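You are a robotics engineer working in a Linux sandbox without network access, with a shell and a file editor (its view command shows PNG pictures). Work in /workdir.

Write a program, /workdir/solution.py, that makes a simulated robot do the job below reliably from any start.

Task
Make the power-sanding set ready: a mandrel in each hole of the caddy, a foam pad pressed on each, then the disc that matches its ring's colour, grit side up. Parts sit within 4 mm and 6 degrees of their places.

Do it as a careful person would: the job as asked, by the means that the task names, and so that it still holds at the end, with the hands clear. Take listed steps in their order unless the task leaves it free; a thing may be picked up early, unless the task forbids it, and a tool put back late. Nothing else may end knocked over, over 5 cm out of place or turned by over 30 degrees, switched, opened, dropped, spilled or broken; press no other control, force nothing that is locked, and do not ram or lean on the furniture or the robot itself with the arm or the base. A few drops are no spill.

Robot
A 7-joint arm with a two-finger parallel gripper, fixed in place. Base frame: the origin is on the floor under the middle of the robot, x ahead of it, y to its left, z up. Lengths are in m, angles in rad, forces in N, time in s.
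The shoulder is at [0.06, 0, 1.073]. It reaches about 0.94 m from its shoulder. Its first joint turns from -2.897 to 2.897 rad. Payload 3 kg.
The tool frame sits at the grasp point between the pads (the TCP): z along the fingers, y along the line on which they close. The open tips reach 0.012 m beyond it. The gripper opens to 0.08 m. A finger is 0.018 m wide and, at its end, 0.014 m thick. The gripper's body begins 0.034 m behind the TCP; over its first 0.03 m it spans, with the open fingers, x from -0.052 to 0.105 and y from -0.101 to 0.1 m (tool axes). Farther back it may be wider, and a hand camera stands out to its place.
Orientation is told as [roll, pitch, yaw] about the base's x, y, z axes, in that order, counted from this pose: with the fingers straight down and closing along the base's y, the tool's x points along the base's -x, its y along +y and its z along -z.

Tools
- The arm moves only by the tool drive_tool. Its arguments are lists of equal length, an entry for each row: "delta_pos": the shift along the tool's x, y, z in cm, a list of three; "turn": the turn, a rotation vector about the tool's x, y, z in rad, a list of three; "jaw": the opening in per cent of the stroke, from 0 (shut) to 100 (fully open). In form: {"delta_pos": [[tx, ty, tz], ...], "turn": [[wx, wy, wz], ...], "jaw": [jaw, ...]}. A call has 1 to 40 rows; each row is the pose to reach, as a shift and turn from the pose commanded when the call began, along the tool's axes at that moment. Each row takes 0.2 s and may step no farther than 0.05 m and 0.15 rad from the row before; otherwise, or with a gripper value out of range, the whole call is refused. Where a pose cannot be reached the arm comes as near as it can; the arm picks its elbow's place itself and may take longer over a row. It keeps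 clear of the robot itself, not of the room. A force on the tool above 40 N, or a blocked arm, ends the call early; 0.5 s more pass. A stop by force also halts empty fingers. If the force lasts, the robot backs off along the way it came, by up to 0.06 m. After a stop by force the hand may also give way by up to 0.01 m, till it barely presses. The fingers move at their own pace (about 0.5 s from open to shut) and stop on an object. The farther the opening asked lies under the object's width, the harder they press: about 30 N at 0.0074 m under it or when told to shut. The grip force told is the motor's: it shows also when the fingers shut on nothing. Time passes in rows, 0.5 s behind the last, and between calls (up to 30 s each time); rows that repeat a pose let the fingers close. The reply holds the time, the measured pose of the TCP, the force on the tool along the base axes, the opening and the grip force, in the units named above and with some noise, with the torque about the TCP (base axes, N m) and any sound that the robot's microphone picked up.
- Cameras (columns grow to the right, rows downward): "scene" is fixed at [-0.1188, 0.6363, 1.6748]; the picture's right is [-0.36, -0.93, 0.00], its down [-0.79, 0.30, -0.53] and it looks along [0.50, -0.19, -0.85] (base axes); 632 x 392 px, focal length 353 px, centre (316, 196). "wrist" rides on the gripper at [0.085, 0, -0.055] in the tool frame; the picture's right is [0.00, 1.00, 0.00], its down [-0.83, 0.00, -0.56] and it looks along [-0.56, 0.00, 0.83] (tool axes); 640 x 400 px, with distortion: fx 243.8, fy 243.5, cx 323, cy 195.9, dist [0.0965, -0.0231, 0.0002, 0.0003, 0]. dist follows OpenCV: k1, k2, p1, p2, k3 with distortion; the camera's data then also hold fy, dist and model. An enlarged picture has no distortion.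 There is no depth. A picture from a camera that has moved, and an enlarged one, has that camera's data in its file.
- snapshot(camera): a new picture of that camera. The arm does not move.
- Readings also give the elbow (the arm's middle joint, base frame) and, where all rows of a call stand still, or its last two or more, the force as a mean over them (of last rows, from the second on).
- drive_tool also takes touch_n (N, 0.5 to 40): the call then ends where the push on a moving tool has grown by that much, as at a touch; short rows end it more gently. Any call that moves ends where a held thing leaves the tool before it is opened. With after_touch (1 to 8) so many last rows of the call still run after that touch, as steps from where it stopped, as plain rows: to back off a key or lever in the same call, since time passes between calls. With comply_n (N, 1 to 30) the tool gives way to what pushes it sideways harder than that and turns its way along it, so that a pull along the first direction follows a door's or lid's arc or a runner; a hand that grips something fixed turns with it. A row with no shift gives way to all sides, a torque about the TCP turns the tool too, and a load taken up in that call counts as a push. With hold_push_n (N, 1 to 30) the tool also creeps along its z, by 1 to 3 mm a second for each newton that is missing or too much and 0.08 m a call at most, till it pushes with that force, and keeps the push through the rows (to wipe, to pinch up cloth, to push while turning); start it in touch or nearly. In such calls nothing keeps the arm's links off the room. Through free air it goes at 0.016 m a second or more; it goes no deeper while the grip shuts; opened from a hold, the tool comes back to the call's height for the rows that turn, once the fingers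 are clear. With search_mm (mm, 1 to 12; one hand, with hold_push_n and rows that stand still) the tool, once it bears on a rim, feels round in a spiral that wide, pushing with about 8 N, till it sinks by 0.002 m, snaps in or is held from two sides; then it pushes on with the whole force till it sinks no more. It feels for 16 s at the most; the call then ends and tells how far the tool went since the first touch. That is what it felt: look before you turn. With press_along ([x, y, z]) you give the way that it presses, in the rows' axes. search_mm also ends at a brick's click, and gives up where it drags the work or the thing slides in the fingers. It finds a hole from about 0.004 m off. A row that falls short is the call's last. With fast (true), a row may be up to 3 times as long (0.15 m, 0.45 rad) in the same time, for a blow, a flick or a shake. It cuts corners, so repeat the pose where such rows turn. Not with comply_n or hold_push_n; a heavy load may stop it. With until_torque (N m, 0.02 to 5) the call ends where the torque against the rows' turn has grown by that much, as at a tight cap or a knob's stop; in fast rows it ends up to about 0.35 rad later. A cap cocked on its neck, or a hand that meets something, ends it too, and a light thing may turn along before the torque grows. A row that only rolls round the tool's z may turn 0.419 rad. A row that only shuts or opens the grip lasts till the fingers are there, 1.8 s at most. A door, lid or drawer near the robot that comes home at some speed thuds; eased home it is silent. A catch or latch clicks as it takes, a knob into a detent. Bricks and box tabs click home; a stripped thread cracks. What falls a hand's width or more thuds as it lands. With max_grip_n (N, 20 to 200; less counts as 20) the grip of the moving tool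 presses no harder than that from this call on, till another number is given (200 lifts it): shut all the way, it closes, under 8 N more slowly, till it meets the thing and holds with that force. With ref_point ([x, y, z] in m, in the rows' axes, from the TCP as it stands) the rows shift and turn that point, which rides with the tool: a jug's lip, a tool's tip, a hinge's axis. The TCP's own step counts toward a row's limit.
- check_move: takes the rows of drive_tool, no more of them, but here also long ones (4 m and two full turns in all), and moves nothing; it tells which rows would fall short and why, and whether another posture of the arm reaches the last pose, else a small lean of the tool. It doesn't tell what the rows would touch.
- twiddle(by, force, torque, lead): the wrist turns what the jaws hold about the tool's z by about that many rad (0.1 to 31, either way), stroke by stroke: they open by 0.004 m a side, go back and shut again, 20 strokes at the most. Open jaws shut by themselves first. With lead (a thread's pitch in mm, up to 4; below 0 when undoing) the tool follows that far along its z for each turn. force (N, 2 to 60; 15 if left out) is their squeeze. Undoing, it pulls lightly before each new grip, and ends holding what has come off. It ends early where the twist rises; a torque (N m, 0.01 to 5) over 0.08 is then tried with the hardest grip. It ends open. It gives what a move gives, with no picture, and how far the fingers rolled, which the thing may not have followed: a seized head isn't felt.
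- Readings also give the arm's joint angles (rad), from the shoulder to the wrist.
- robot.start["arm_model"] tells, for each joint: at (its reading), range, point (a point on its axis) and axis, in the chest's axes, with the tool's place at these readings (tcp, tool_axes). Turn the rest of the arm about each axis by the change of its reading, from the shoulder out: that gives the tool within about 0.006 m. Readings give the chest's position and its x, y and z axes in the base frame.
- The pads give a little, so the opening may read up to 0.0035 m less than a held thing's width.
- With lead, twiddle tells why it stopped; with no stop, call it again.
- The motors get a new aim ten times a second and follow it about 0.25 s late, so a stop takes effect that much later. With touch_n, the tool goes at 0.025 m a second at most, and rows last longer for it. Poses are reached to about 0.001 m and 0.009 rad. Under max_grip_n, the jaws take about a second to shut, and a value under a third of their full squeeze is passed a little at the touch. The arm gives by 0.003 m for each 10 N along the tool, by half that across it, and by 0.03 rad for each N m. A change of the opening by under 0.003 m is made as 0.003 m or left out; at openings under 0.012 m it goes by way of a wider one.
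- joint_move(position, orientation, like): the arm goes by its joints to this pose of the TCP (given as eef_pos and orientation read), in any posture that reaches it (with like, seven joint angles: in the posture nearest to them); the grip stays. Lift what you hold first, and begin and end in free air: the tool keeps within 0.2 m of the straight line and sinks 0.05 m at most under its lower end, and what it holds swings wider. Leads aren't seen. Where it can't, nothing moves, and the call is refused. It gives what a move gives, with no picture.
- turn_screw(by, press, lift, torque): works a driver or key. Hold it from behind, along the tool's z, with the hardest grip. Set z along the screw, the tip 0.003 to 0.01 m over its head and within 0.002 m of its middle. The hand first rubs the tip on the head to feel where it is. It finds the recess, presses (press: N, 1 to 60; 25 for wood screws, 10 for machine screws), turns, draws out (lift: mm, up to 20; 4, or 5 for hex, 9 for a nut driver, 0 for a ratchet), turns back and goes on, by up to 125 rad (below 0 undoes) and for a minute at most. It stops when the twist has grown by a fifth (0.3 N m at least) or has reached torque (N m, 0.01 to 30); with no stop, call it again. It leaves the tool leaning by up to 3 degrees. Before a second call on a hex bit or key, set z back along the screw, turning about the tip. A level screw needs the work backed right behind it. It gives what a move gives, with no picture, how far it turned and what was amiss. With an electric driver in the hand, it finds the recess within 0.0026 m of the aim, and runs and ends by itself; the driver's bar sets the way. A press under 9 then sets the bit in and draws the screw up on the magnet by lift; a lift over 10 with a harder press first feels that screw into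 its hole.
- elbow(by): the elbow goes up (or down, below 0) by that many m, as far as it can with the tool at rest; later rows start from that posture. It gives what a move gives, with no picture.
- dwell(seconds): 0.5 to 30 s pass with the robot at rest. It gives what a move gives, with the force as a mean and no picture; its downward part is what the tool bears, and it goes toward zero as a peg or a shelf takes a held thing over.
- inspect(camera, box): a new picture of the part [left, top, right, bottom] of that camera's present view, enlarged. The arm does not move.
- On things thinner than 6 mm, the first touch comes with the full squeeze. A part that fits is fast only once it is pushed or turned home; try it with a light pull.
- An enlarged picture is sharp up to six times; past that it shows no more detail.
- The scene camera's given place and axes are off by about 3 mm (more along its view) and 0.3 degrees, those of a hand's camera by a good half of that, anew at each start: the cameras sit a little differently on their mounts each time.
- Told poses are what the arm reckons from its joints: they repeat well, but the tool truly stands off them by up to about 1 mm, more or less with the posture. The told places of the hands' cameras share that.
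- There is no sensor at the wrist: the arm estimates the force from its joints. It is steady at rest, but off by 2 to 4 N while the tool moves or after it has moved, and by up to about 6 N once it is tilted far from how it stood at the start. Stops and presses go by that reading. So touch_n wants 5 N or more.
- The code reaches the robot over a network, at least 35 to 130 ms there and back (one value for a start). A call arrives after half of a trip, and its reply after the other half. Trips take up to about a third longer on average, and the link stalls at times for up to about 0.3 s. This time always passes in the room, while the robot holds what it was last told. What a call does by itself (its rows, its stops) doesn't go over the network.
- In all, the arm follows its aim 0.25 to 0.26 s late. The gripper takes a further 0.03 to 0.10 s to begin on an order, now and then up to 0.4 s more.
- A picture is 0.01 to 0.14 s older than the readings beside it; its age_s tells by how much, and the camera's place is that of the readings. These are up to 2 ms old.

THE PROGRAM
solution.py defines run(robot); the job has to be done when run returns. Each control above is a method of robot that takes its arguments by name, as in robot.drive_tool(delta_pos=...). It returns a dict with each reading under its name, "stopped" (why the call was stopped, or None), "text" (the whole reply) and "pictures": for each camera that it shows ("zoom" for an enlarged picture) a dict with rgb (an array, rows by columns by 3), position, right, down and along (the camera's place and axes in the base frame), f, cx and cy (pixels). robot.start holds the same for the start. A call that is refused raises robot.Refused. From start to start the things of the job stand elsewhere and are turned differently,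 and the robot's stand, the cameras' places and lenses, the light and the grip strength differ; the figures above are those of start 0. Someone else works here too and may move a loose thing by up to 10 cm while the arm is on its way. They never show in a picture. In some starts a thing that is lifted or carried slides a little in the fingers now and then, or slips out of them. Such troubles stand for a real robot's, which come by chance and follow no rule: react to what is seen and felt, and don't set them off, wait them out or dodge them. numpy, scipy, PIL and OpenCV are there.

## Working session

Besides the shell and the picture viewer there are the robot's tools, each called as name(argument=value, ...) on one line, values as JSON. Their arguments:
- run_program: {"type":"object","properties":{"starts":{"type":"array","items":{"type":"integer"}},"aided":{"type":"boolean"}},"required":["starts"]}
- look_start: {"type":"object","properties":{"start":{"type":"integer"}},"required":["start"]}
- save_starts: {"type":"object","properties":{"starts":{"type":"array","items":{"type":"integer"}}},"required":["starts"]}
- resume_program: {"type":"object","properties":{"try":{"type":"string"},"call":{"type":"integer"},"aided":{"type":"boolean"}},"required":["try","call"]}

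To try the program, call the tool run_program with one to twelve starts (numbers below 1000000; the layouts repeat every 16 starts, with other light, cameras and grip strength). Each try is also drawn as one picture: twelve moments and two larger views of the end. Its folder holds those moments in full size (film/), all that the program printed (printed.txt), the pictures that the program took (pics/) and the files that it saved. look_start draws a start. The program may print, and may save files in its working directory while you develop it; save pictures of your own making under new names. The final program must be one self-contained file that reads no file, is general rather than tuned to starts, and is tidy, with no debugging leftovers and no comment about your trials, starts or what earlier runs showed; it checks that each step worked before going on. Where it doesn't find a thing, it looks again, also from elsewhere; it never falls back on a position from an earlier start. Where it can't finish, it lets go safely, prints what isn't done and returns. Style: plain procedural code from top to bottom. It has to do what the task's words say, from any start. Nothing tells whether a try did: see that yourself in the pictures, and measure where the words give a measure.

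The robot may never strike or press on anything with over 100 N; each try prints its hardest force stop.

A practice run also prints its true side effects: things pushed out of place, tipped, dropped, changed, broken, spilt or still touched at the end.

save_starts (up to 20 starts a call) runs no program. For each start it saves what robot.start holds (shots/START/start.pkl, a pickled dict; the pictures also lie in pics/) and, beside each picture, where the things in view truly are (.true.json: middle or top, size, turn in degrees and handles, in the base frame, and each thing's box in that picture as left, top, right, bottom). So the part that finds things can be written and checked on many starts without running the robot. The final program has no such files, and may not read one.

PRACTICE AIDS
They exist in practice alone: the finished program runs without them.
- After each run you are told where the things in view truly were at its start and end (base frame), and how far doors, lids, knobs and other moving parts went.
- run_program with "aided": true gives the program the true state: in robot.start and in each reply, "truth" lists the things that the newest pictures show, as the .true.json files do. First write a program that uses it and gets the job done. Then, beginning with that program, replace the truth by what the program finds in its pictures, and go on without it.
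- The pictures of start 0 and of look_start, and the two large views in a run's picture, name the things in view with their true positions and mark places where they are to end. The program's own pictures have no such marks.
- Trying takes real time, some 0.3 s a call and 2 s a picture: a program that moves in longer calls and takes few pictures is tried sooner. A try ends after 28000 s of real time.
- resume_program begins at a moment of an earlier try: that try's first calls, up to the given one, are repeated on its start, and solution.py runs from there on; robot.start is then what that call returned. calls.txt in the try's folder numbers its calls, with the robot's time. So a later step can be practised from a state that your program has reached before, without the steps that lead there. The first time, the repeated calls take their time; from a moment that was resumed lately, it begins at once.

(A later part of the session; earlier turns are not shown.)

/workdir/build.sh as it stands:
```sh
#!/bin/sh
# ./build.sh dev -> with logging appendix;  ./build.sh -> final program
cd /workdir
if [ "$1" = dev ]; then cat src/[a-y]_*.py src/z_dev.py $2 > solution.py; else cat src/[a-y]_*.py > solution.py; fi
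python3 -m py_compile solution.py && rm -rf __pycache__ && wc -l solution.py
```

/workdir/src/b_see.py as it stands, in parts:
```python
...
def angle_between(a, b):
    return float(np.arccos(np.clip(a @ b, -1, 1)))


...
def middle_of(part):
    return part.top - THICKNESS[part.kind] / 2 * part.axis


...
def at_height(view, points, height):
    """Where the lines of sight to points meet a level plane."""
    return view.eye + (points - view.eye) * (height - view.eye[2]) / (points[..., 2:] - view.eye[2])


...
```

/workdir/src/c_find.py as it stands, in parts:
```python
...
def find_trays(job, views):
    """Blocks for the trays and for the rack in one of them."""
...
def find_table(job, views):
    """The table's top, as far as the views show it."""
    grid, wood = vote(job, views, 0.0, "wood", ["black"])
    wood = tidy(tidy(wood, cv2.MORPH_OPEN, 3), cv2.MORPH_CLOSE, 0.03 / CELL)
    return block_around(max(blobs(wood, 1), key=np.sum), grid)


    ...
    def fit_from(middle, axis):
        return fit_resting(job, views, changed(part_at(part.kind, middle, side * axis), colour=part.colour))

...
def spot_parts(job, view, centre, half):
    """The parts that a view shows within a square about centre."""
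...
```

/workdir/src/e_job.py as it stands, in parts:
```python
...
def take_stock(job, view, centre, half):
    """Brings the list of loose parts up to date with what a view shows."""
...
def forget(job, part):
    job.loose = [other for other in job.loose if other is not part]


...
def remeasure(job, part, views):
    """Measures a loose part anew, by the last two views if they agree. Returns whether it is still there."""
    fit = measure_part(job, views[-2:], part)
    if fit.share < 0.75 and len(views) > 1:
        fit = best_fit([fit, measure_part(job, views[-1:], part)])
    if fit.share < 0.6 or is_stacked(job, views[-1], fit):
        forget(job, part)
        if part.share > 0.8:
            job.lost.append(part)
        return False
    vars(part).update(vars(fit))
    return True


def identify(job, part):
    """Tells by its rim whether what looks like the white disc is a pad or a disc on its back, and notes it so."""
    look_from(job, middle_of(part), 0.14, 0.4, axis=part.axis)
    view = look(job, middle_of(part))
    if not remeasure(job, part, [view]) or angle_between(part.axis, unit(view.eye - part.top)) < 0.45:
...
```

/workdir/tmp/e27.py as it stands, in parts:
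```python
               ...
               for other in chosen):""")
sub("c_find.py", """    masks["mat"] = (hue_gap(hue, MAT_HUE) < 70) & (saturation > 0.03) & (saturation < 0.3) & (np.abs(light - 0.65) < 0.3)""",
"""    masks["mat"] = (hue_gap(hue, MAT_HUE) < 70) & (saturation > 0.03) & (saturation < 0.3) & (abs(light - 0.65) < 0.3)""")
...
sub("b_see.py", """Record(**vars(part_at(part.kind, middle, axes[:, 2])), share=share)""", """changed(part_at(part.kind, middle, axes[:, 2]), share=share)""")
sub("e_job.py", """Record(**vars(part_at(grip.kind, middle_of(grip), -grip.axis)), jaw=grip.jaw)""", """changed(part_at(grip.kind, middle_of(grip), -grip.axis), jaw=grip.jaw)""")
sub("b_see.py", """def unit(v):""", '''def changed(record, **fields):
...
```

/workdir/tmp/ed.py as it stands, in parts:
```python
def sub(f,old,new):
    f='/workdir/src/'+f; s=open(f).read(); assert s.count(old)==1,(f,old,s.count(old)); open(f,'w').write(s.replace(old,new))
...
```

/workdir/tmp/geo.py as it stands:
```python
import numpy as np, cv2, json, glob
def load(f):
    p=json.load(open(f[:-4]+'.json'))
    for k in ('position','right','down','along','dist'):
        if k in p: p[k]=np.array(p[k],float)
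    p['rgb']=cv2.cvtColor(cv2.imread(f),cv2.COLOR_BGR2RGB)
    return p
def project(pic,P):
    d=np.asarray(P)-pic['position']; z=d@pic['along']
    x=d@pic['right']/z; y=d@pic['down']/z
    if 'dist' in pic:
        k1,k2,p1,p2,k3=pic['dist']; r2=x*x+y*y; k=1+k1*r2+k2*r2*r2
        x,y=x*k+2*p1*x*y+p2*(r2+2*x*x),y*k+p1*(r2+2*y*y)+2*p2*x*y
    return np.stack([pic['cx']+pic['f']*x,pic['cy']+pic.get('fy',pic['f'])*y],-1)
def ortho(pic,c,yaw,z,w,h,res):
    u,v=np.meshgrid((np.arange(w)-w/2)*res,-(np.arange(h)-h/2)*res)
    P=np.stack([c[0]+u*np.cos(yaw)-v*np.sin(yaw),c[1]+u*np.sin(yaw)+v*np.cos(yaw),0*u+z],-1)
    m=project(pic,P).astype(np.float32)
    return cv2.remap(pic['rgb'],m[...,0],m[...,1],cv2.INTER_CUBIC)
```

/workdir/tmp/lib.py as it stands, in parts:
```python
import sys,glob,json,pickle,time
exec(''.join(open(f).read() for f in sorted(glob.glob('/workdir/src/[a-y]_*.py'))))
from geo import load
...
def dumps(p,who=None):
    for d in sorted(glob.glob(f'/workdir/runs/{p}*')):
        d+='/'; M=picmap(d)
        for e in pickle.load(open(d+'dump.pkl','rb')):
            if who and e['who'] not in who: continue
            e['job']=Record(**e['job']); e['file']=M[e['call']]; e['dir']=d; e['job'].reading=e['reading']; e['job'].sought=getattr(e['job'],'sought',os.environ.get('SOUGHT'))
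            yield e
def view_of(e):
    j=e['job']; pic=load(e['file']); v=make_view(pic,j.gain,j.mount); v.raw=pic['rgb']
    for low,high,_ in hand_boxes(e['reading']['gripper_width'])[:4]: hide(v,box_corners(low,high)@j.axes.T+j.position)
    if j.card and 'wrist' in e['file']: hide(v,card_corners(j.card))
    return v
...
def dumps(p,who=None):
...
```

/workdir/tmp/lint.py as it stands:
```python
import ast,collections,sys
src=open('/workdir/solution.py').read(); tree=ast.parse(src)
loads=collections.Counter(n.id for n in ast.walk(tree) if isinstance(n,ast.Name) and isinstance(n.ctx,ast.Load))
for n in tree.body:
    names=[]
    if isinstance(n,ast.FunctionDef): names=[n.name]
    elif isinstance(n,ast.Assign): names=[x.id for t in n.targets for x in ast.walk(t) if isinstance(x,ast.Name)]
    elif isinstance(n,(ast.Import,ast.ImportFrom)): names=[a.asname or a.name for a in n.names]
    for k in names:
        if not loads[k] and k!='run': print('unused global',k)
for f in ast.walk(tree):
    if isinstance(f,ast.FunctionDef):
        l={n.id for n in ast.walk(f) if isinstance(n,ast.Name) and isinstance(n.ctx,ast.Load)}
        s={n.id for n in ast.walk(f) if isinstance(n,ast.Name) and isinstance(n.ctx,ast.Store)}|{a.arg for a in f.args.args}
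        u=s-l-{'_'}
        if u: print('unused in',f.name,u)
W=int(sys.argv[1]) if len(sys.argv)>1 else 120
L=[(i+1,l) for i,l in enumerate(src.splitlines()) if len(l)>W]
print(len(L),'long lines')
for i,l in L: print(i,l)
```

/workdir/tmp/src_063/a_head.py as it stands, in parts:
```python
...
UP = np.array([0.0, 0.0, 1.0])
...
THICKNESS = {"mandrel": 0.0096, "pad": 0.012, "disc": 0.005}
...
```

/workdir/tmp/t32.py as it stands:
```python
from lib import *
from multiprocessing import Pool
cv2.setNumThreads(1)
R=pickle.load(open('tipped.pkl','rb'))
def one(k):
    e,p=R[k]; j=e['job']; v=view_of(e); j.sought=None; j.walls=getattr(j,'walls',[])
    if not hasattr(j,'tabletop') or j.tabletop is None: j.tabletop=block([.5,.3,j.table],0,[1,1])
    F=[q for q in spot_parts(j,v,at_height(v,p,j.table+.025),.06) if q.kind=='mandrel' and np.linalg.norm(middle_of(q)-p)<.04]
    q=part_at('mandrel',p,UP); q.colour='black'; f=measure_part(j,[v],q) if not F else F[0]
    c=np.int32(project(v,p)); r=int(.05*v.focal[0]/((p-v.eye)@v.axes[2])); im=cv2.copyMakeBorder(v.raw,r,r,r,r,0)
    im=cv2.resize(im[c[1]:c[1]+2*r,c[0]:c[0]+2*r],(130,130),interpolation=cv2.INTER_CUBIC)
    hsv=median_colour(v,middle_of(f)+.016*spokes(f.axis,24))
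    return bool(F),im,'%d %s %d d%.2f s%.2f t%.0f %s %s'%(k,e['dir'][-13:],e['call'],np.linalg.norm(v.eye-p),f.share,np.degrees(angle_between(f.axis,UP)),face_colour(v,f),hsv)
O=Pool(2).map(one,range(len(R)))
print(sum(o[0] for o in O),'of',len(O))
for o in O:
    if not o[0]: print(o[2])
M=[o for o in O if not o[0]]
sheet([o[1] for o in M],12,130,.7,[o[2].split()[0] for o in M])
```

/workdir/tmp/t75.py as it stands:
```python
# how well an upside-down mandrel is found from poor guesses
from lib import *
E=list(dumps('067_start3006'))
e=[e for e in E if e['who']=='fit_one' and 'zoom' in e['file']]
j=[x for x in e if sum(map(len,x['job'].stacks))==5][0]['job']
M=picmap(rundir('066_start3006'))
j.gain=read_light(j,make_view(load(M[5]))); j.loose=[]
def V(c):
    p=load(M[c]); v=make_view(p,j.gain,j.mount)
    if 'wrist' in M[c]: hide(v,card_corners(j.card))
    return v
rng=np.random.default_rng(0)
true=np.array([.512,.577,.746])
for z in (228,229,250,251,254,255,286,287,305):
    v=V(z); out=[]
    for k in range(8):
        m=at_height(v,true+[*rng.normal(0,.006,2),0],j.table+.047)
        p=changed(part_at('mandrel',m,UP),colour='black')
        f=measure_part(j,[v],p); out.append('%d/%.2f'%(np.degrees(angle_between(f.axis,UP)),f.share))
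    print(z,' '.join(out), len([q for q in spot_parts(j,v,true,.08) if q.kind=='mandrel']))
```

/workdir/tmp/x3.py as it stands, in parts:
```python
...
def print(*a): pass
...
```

```bash
cd /workdir/tmp && python3 t32.py > new32.txt; diff base32.txt new32.txt; head -1 new32.txt; python3 t12.py 063 > new12.txt; cat new12.txt
```

```text
82 of 93
63_start2011 trays 5 dev 0 t=14 max [11. 15.] med [3. 2.] 
63_start2014 trays 5 dev 0 t=23 max [ 9. 13.] med [5. 3.] 
63_start2021 trays 5 dev 0 t=18 max [8. 9.] med [6. 3.] 
63_start2024 trays 5 dev 0 t=15 max [10.  6.] med [4. 3.] 
63_start2025 trays 5 dev 0 t=23 max [11.  5.] med [6. 3.] F orange [868 158 772] t82 s0.69 e148 in6
63_start2026 trays 5 dev 0 t=28 max [ 8. 19.] med [4. 2.] 
63_start2027 trays 5 dev 0 t=21 max [9. 8.] med [3. 2.] 
63_start2028 trays 5 dev 0 t=15 max [9. 7.] med [5. 3.] 
63_start2029 trays 5 dev 0 t=17 max [10.  6.] med [5. 3.] 
63_start2030 trays 5 dev 0 t=34 max [ 9. 13.] med [5. 3.] F black [ 517 -617  785] t131 s0.75 e849 in218
63_start2031 trays 5 dev 0 t=24 max [ 9. 12.] med [4. 3.] 
63_start2032 trays 5 dev 0 t=20 max [16. 29.] med [5. 2.] F black [390 823 786] t2 s0.70 e128 in24
```

```bash
cd /workdir && ls runs | sed 's/_start.*//' | uniq -c | tail -12; cat tmp/ver.py; echo ----; cat tmp/ver2.py; echo ----; cat tmp/seq.py; echo ----; cat tmp/inc.py; echo
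```

```text
      1 056
      1 057
      1 058
      1 059
      1 060
     12 061
     12 062
     12 063
      8 064
      4 065
     10 066
      1 067
# ver.py RUN : rings at the start and stacks at the end, laid level about the true holes; white circle = 4 mm tolerance
from lib import *
import geo
CAD={8:(.546,.291,-126),9:(.49,.3945,-44),10:(.341,.383,-57),11:(.355,.405,-54),12:(.3905,.399,-47),13:(.4515,.45,39),14:(.676,.028,-88),15:(.625,-.0595,-177),
     0:(.469,.531,-45),1:(.43,.32,-45),2:(.514,.403,45),3:(.417,.497,46),4:(.479,.303,140),5:(.394,.28,-148.5),6:(.304,.454,-127),7:(.389,.352,-46)}
rows=[]
for d in sorted(glob.glob('/workdir/runs/%s*'%sys.argv[1])):
    n=int(d.split('start')[1]); x,y,a=CAD[n%16]; a=np.radians(a)
    H=hole_places(np.array([*(np.array([x,y,.776])+.008*heading(a+np.pi/2)),a]))
    fs=sorted(glob.glob(d+'/pics/*.png'),key=lambda f:int(os.path.basename(f).split('_')[0]))
    early=[load(f) for f in fs[2:14] if 'wrist' in f]; late=[load(f) for f in fs if 'zoom' in f][-9:]
    row=[]
    for h in H:
        p=min(early,key=lambda p:np.linalg.norm(geo.project(p,h)-[p['cx'],p['cy']-40]))
        row.append(geo.ortho(p,h,0,.776,60,130,.0012))
        top=np.array([*h[:2],.816])
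        p=min(late[::-1],key=lambda p:round(np.linalg.norm(geo.project(p,top)-np.array(p['rgb'].shape[1::-1])/2)/40))
        im=geo.ortho(p,top,0,.816,130,130,.0005); cv2.circle(im,(65,65),60,(255,255,255),1,cv2.LINE_AA); row.append(im)
    row=np.hstack(row); cv2.putText(row,str(n),(2,14),0,.5,(255,255,0),1); rows.append(row)
cv2.imwrite('/workdir/tmp/a.png',np.vstack(rows)[...,::-1])
----
# ver2.py RUN : offsets of the discs from their holes, measured in the last pictures; and the pattern of calls
from lib import *
exec(open('ver.py').read().split('rows=[]')[0].split('import geo')[1])
for d in sorted(glob.glob('/workdir/runs/%s*'%sys.argv[1])):
    n=int(d.split('start')[1]); x,y,a=CAD[n%16]; a=np.radians(a)
    pose=np.array([*(np.array([x,y,.776])+.008*heading(a+np.pi/2)),a])
    fs=sorted(glob.glob(d+'/pics/*.png'),key=lambda f:int(os.path.basename(f).split('_')[0]))
    early=[load(f) for f in fs[2:16] if 'wrist' in f]
    early=[make_view(p) for p in early if p['position'][2]<1.08][:5]
    pose,mount,share=fit_mount(early,pose)
    late=[make_view(load(f),1.0,mount) for f in [f for f in fs if 'zoom' in f][-8:]]
    out=[]
    for h in hole_places(pose):
        top=top_at(h,'disc')
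        v=min(late[::-1],key=lambda v:round(np.linalg.norm(project(v,top)-np.array(v.clear.shape[::-1])/2)/40))
        f=fit_topmost(v,'disc',top); out.append('%.1f/%.0f'%(1e3*np.linalg.norm(f.top-top),np.degrees(angle_between(f.axis,UP))))
    C=[l.split()[-1] for l in open(d+'/calls.txt')]
    print(n,'share %.2f'%share,' '.join(out),{k:C.count(k) for k in('snapshot','inspect','joint_move')}, (1e3*(pose[:2]-.008*heading(pose[3]+np.pi/2)[:2])).round(1), round(np.degrees(pose[3]),1))
----
# seq.py RUN : the pattern of pictures; a number is the count of enlarged pictures after a wide one
from lib import *
for d in sorted(glob.glob('/workdir/runs/%s*'%sys.argv[1])):
    M=picmap(d+'/'); G=[]
    for c,f in M.items():
        if 'zoom' in f: G[-1][1]+=1
        else: G.append([c,0])
    s=''.join(('%d'%z if z<10 else '(%d)'%z) if z else '.' for c,z in G)
    odd=[(c,z) for (c,z),(_,p) in zip(G[1:],G) if c>60 and (z not in(4,5) and not(z==0 and p==0))]
    print(d[-4:],s,odd[:-1])
----
# inc.py RUN_start:from:to ... : a row of up to 12 pictures for each
from lib import *
rows=[]
for a in sys.argv[1:]:
    r,lo,hi=a.split(':'); M=picmap(rundir(r)); ns=[k for k in M if int(lo)<=k<=int(hi)][:12]
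    ims=[cv2.resize((255*(load(M[n])['rgb']/255)**.7).astype(np.uint8),(160,110),interpolation=cv2.INTER_AREA) for n in ns]
    for i,n in zip(ims,ns): cv2.putText(i,'%s %d'%(r[-4:],n),(2,11),0,.4,(255,255,0),1)
    ims+=[ims[0]*0]*(12-len(ims)); rows.append(np.hstack(ims))
cv2.imwrite('/workdir/tmp/a.png',np.vstack(rows)[...,::-1])
```

```bash
cd /workdir/tmp && python3 t12.py 061 062 065 2>&1 | tail -30; cd /workdir && ./build.sh && python3 tmp/lint.py && cp solution.py tmp/final_v2.py && diff tmp/final_v1.py tmp/final_v2.py
```

```text
61_start2000 trays 5 dev 0 t=22 max [ 9. 10.] med [5. 3.] 
61_start2001 trays 5 dev 0 t=21 max [ 7. 11.] med [4. 4.] F black [220 381 832] t58 s0.77 e65 in36
61_start2002 trays 5 dev 0 t=35 max [10. 16.] med [5. 3.] F black [438 599 778] t37 s0.95 e75 in-13
61_start2003 trays 5 dev 0 t=20 max [10. 13.] med [3. 2.] F orange [359 526 807] t34 s0.64 e314 in12
61_start2004 trays 5 dev 0 t=16 max [ 9. 17.] med [5. 3.] 
61_start2005 trays 5 dev 0 t=25 max [18.  6.] med [4. 2.] F orange [709  -9 756] t24 s0.90 e88 in2
61_start2006 trays 5 dev 0 t=27 max [9. 6.] med [4. 3.] 
61_start2007 trays 5 dev 0 t=21 max [7. 9.] med [3. 2.] 
61_start2008 trays 5 dev 0 t=22 max [9. 5.] med [4. 3.] 
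61_start2009 trays 5 dev 0 t=28 max [19. 34.] med [4. 3.] F orange [870 157 771] t83 s0.70 e149 in5
61_start2019 trays 5 dev 0 t=22 max [13. 18.] med [4. 3.] 
61_start2056 trays 5 dev 0 t=27 max [ 9. 21.] med [6. 3.] F black [309 393 821] t102 s0.73 e63 in24; F orange [595 237 807] t36 s0.62 e129 in13
62_start2010 trays 5 dev 0 t=21 max [ 8. 12.] med [3. 3.] F black [234 719 774] t35 s0.90 e23 in4; MISSED sanding mandrel [0.229, 0.713, 0.772] 0
62_start2011 trays 5 dev 0 t=18 max [12. 49.] med [3. 2.] 
62_start2012 trays 5 dev 0 t=13 max [8. 7.] med [4. 2.] 
62_start2013 trays 5 dev 0 t=23 max [10. 11.] med [4. 3.] 
62_start2014 trays 5 dev 0 t=30 max [ 9. 12.] med [6. 3.] F red [1001 -127  759] t1 s0.72 e232 in130; F red [982  20 765] t49 s0.74 e317 in183; F blue [ 942 -128  745] t2 s0.73 e186 in70; F white [878 -80 764] t122 s0.66 e173 in40; F white [871  40 762] t122 s0.61 e257 in85; F white [952  39 783] t106 s0.71 e308 in157; F white [1037  132  764] t44 s0.65 e433 in195; F white [874  41 819] t37 s0.66 e265 in81; F white [859 132 764] t129 s0.60 e334 in51; F white [ 908 -215  778] t83 s0.75 e109 in36; F white [890  -1 804] t46 s0.69 e239 in98; F white [850  94 789] t127 s0.85 e296 in64
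62_start2015 trays 5 dev 0 t=19 max [10. 12.] med [5. 3.] F orange [620 -79 822] t37 s0.68 e208 in26
62_start2016 trays 5 dev 0 t=15 max [13. 29.] med [5. 3.] 
62_start2017 trays 5 dev 0 t=24 max [ 8. 11.] med [3. 3.] F orange [712   8 754] t21 s0.88 e140 in-3
62_start2018 trays 5 dev 0 t=28 max [18. 26.] med [4. 4.] 
62_start2020 trays 5 dev 0 t=14 max [10. 17.] med [7. 3.] 
62_start2022 trays 5 dev 0 t=23 max [10.  6.] med [3. 2.] 
62_start2023 trays 5 dev 0 t=24 max [ 12. 180.] med [3. 3.] 
65_start2041 trays 5 dev 0 t=27 max [11.  5.] med [6. 3.] 
65_start2043 trays 5 dev 0 t=23 max [11. 15.] med [2. 1.] 
65_start2046 trays 5 dev 0 t=21 max [ 9. 13.] med [5. 3.] F black [ 581 -617  785] t132 s0.69 e844 in217
65_start2047 trays 5 dev 0 t=19 max [10. 11.] med [5. 3.] 
1777 solution.py
0 long lines
719a720,721
>     if part.kind == "mandrel":
>         found.append(fit_from(at_height(view, middle, job.table + THICKNESS["mandrel"] / 2), -UP))
```

```bash
cd /workdir/tmp && sed "s#exec(''.join(open(f).read() for f in sorted(glob.glob('/workdir/src/\[a-y\]_\*.py'))))#exec(open('/workdir/tmp/final_v1.py').read())#" lib.py > lib1.py && head -3 lib1.py && sed 's/from lib import/from lib1 import/' t12.py > t12o.py && python3 t12o.py 062_start2023 062_start2010 062_start2011 061_start2001 061_start2056 061_start2009 065_start2046
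```

```text
import sys,glob,json,pickle,time
exec(open('/workdir/tmp/final_v1.py').read())
from geo import load
62_start2023 trays 5 dev 0 t=23 max [ 9. 21.] med [3. 3.] 
62_start2010 trays 5 dev 0 t=17 max [ 8. 12.] med [3. 3.] F black [234 719 774] t35 s0.90 e23 in4; MISSED sanding mandrel [0.229, 0.713, 0.772] 0
62_start2011 trays 5 dev 0 t=19 max [12. 49.] med [3. 2.] 
61_start2001 trays 5 dev 0 t=19 max [ 7. 11.] med [4. 4.] F black [220 381 832] t58 s0.77 e65 in36
61_start2056 trays 5 dev 0 t=26 max [ 9. 21.] med [6. 3.] F black [309 393 821] t102 s0.73 e63 in24; F orange [595 237 807] t36 s0.62 e129 in13
61_start2009 trays 5 dev 0 t=30 max [19. 34.] med [4. 3.] F orange [870 157 771] t83 s0.70 e149 in5
65_start2046 trays 5 dev 0 t=21 max [ 9. 13.] med [5. 3.] F black [ 581 -617  785] t132 s0.69 e844 in217
```

```bash
cd /workdir/tmp && cat > t76.py <<'E'
from lib import *
E=list(dumps('062_start2023'))
k=[i for i,e in enumerate(E) if e['who']=='fit_one'][0]
job=E[k]['job']; T=[]
for e in E[:k]:
    for t in e['truth']:
        if not any(np.linalg.norm(np.array(t['centre'])-u['centre'])<.005 for u in T): T.append(t)
VV=[view_of(e) for e in E[k-5:k]]; job.tabletop=find_table(job,VV); job.trays=find_trays(job,VV); job.loose=[]
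print([(t['centre'],t['tilt']) for t in T if t['name']=='sanding mandrel'])
for v in VV:
    print('view',v.eye)
    for p in spot_parts(job,v,v.eye,.4):
        if p.kind=='mandrel': print('  ',middle_of(p),round(np.degrees(angle_between(p.axis,UP))),'%.2f %.2f'%(p.share,p.trust),p.whole)
    take_stock(job,v,v.eye,.4)
for p in job.loose:
    if p.kind=='mandrel': print(middle_of(p),round(np.degrees(angle_between(p.axis,UP))),'%.2f %.2f'%(p.share,p.trust))
E
python3 t76.py
```

```text
[([0.112, 0.521, 0.772], 0), ([0.16, 0.394, 0.772], 0), ([0.021, 0.567, 0.763], 0), ([0.293, 0.513, 0.772], 0), ([0.149, 0.691, 0.763], 0)]
view [0.426 0.389 1.21 ]
   [0.291 0.515 0.785] 2 0.90 0.74 True
   [0.109 0.521 0.786] 1 0.92 0.68 True
   [0.149 0.691 0.782] 1 0.87 0.58 True
   [0.32  0.781 0.782] 2 0.85 0.56 True
view [0.167 0.519 1.205]
   [0.159 0.384 0.747] 180 0.86 0.38 False
   [0.295 0.513 0.787] 3 0.88 0.75 True
   [0.112 0.521 0.789] 2 1.00 0.88 True
   [0.021 0.567 0.782] 5 0.99 0.85 True
   [0.15  0.691 0.782] 3 0.99 0.84 True
   [0.321 0.781 0.782] 2 0.86 0.64 True
view [0.185 0.48  1.223]
   [0.159 0.393 0.785] 4 0.96 0.82 True
   [0.295 0.514 0.785] 2 0.86 0.71 True
   [0.112 0.521 0.785] 3 1.00 0.86 True
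   [0.021 0.567 0.782] 1 0.90 0.73 True
   [0.15  0.692 0.782] 3 0.88 0.69 True
   [0.32  0.781 0.782] 2 0.83 0.59 True
view [0.532 0.155 1.222]
   [0.289 0.519 0.784] 1 0.91 0.60 True
view [0.569 0.139 1.206]
[0.295 0.513 0.787] 3 0.88 0.75
[0.112 0.521 0.789] 2 1.00 0.88
[0.15  0.691 0.782] 3 0.99 0.84
[0.321 0.781 0.782] 2 0.86 0.64
[0.159 0.384 0.747] 180 0.86 0.38
[0.021 0.567 0.782] 5 0.99 0.85
[0.159 0.393 0.785] 4 0.96 0.82
```

```bash
cd /workdir/tmp && python3 - <<'E'
from ed import *
sub('c_find.py','''        found.append(fit_from(at_height(view, middle, job.table + THICKNESS["mandrel"] / 2), -UP))
''','''        overturned = fit_from(at_height(view, middle, job.table + THICKNESS["mandrel"] / 2), -UP)
        found += [overturned] if overturned.whole else []
''')
sub('e_job.py','''    vars(part).update(vars(fit))
    return True


def identify''','''    vars(part).update(vars(fit))
    for other in job.loose:
        if other is not part and other.kind == part.kind and np.linalg.norm(middle_of(other) - middle_of(part)) < 0.015:
            forget(job, other)
    return True


def identify''')
E
python3 t75.py; python3 t76.py | tail -7; python3 t32.py | head -1; python3 t12.py 062_start2023 063 064 2>&1 | tail -30
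```

```text
228 178/0.89 178/0.89 178/0.89 178/0.88 178/0.89 178/0.88 178/0.89 178/0.89 1
229 179/0.95 179/0.95 179/0.95 179/0.95 179/0.95 179/0.95 179/0.95 179/0.95 1
250 179/0.88 179/0.88 179/0.88 179/0.88 179/0.88 179/0.88 179/0.88 179/0.88 1
251 179/0.86 179/0.86 179/0.86 179/0.86 179/0.86 179/0.86 179/0.86 179/0.86 1
254 179/0.85 179/0.85 179/0.85 179/0.85 179/0.85 179/0.85 179/0.85 179/0.85 1
255 179/0.86 179/0.86 179/0.86 179/0.86 179/0.86 179/0.86 179/0.86 179/0.86 1
286 178/0.91 178/0.91 178/0.91 178/0.91 178/0.91 178/0.91 178/0.91 178/0.91 1
287 178/0.95 178/0.95 178/0.95 178/0.95 178/0.95 178/0.95 178/0.95 178/0.95 1
305 179/0.86 179/0.86 179/0.85 179/0.86 179/0.85 179/0.85 179/0.86 179/0.86 1
view [0.569 0.139 1.206]
[0.295 0.513 0.787] 3 0.88 0.75
[0.112 0.521 0.789] 2 1.00 0.88
[0.15  0.691 0.782] 3 0.99 0.84
[0.321 0.781 0.782] 2 0.86 0.64
[0.021 0.567 0.782] 5 0.99 0.85
[0.159 0.393 0.785] 4 0.96 0.82
82 of 93
62_start2023 trays 5 dev 0 t=27 max [ 9. 21.] med [3. 3.] 
63_start2011 trays 5 dev 0 t=17 max [11. 15.] med [3. 2.] 
63_start2014 trays 5 dev 0 t=27 max [ 9. 13.] med [5. 3.] 
63_start2021 trays 5 dev 0 t=24 max [8. 9.] med [6. 3.] 
63_start2024 trays 5 dev 0 t=18 max [10.  6.] med [4. 3.] 
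63_start2025 trays 5 dev 0 t=25 max [11.  5.] med [6. 3.] F orange [868 158 772] t82 s0.69 e148 in6
63_start2026 trays 5 dev 0 t=27 max [ 8. 19.] med [4. 2.] 
63_start2027 trays 5 dev 0 t=21 max [9. 8.] med [3. 2.] 
63_start2028 trays 5 dev 0 t=13 max [9. 7.] med [5. 3.] 
63_start2029 trays 5 dev 0 t=16 max [10.  6.] med [5. 3.] 
63_start2030 trays 5 dev 0 t=32 max [ 9. 13.] med [5. 3.] F black [ 517 -617  785] t131 s0.75 e849 in218
63_start2031 trays 5 dev 0 t=21 max [ 9. 12.] med [4. 3.] 
63_start2032 trays 5 dev 0 t=18 max [16. 29.] med [5. 2.] F black [390 823 786] t2 s0.70 e128 in24
64_start2033 trays 5 dev 0 t=24 max [ 9. 11.] med [3. 3.] 
64_start2034 trays 5 dev 0 t=47 max [10. 16.] med [3. 3.] 
64_start2035 trays 5 dev 0 t=20 max [11. 13.] med [3. 3.] 
64_start2036 trays 5 dev 0 t=20 max [ 8. 17.] med [5. 4.] 
64_start2038 trays 5 dev 0 t=21 max [10.  6.] med [3. 2.] 
64_start2039 trays 5 dev 0 t=22 max [ 9. 23.] med [3. 2.] 
64_start2040 trays 5 dev 0 t=20 max [9. 5.] med [3. 3.] 
64_start2045 trays 5 dev 0 t=22 max [9. 6.] med [3. 2.] F black [413 793 783] t77 s0.96 e171 in64
```

```bash
cd /workdir && ./build.sh && python3 tmp/lint.py && cp solution.py tmp/final_v2.py && diff tmp/final_v1.py tmp/final_v2.py
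```

```text
1781 solution.py
0 long lines
719a720,722
>     if part.kind == "mandrel":
>         overturned = fit_from(at_height(view, middle, job.table + THICKNESS["mandrel"] / 2), -UP)
>         found += [overturned] if overturned.whole else []
1327a1331,1333
>     for other in job.loose:
>         if other is not part and other.kind == part.kind and np.linalg.norm(middle_of(other) - middle_of(part)) < 0.015:
>             forget(job, other)
```

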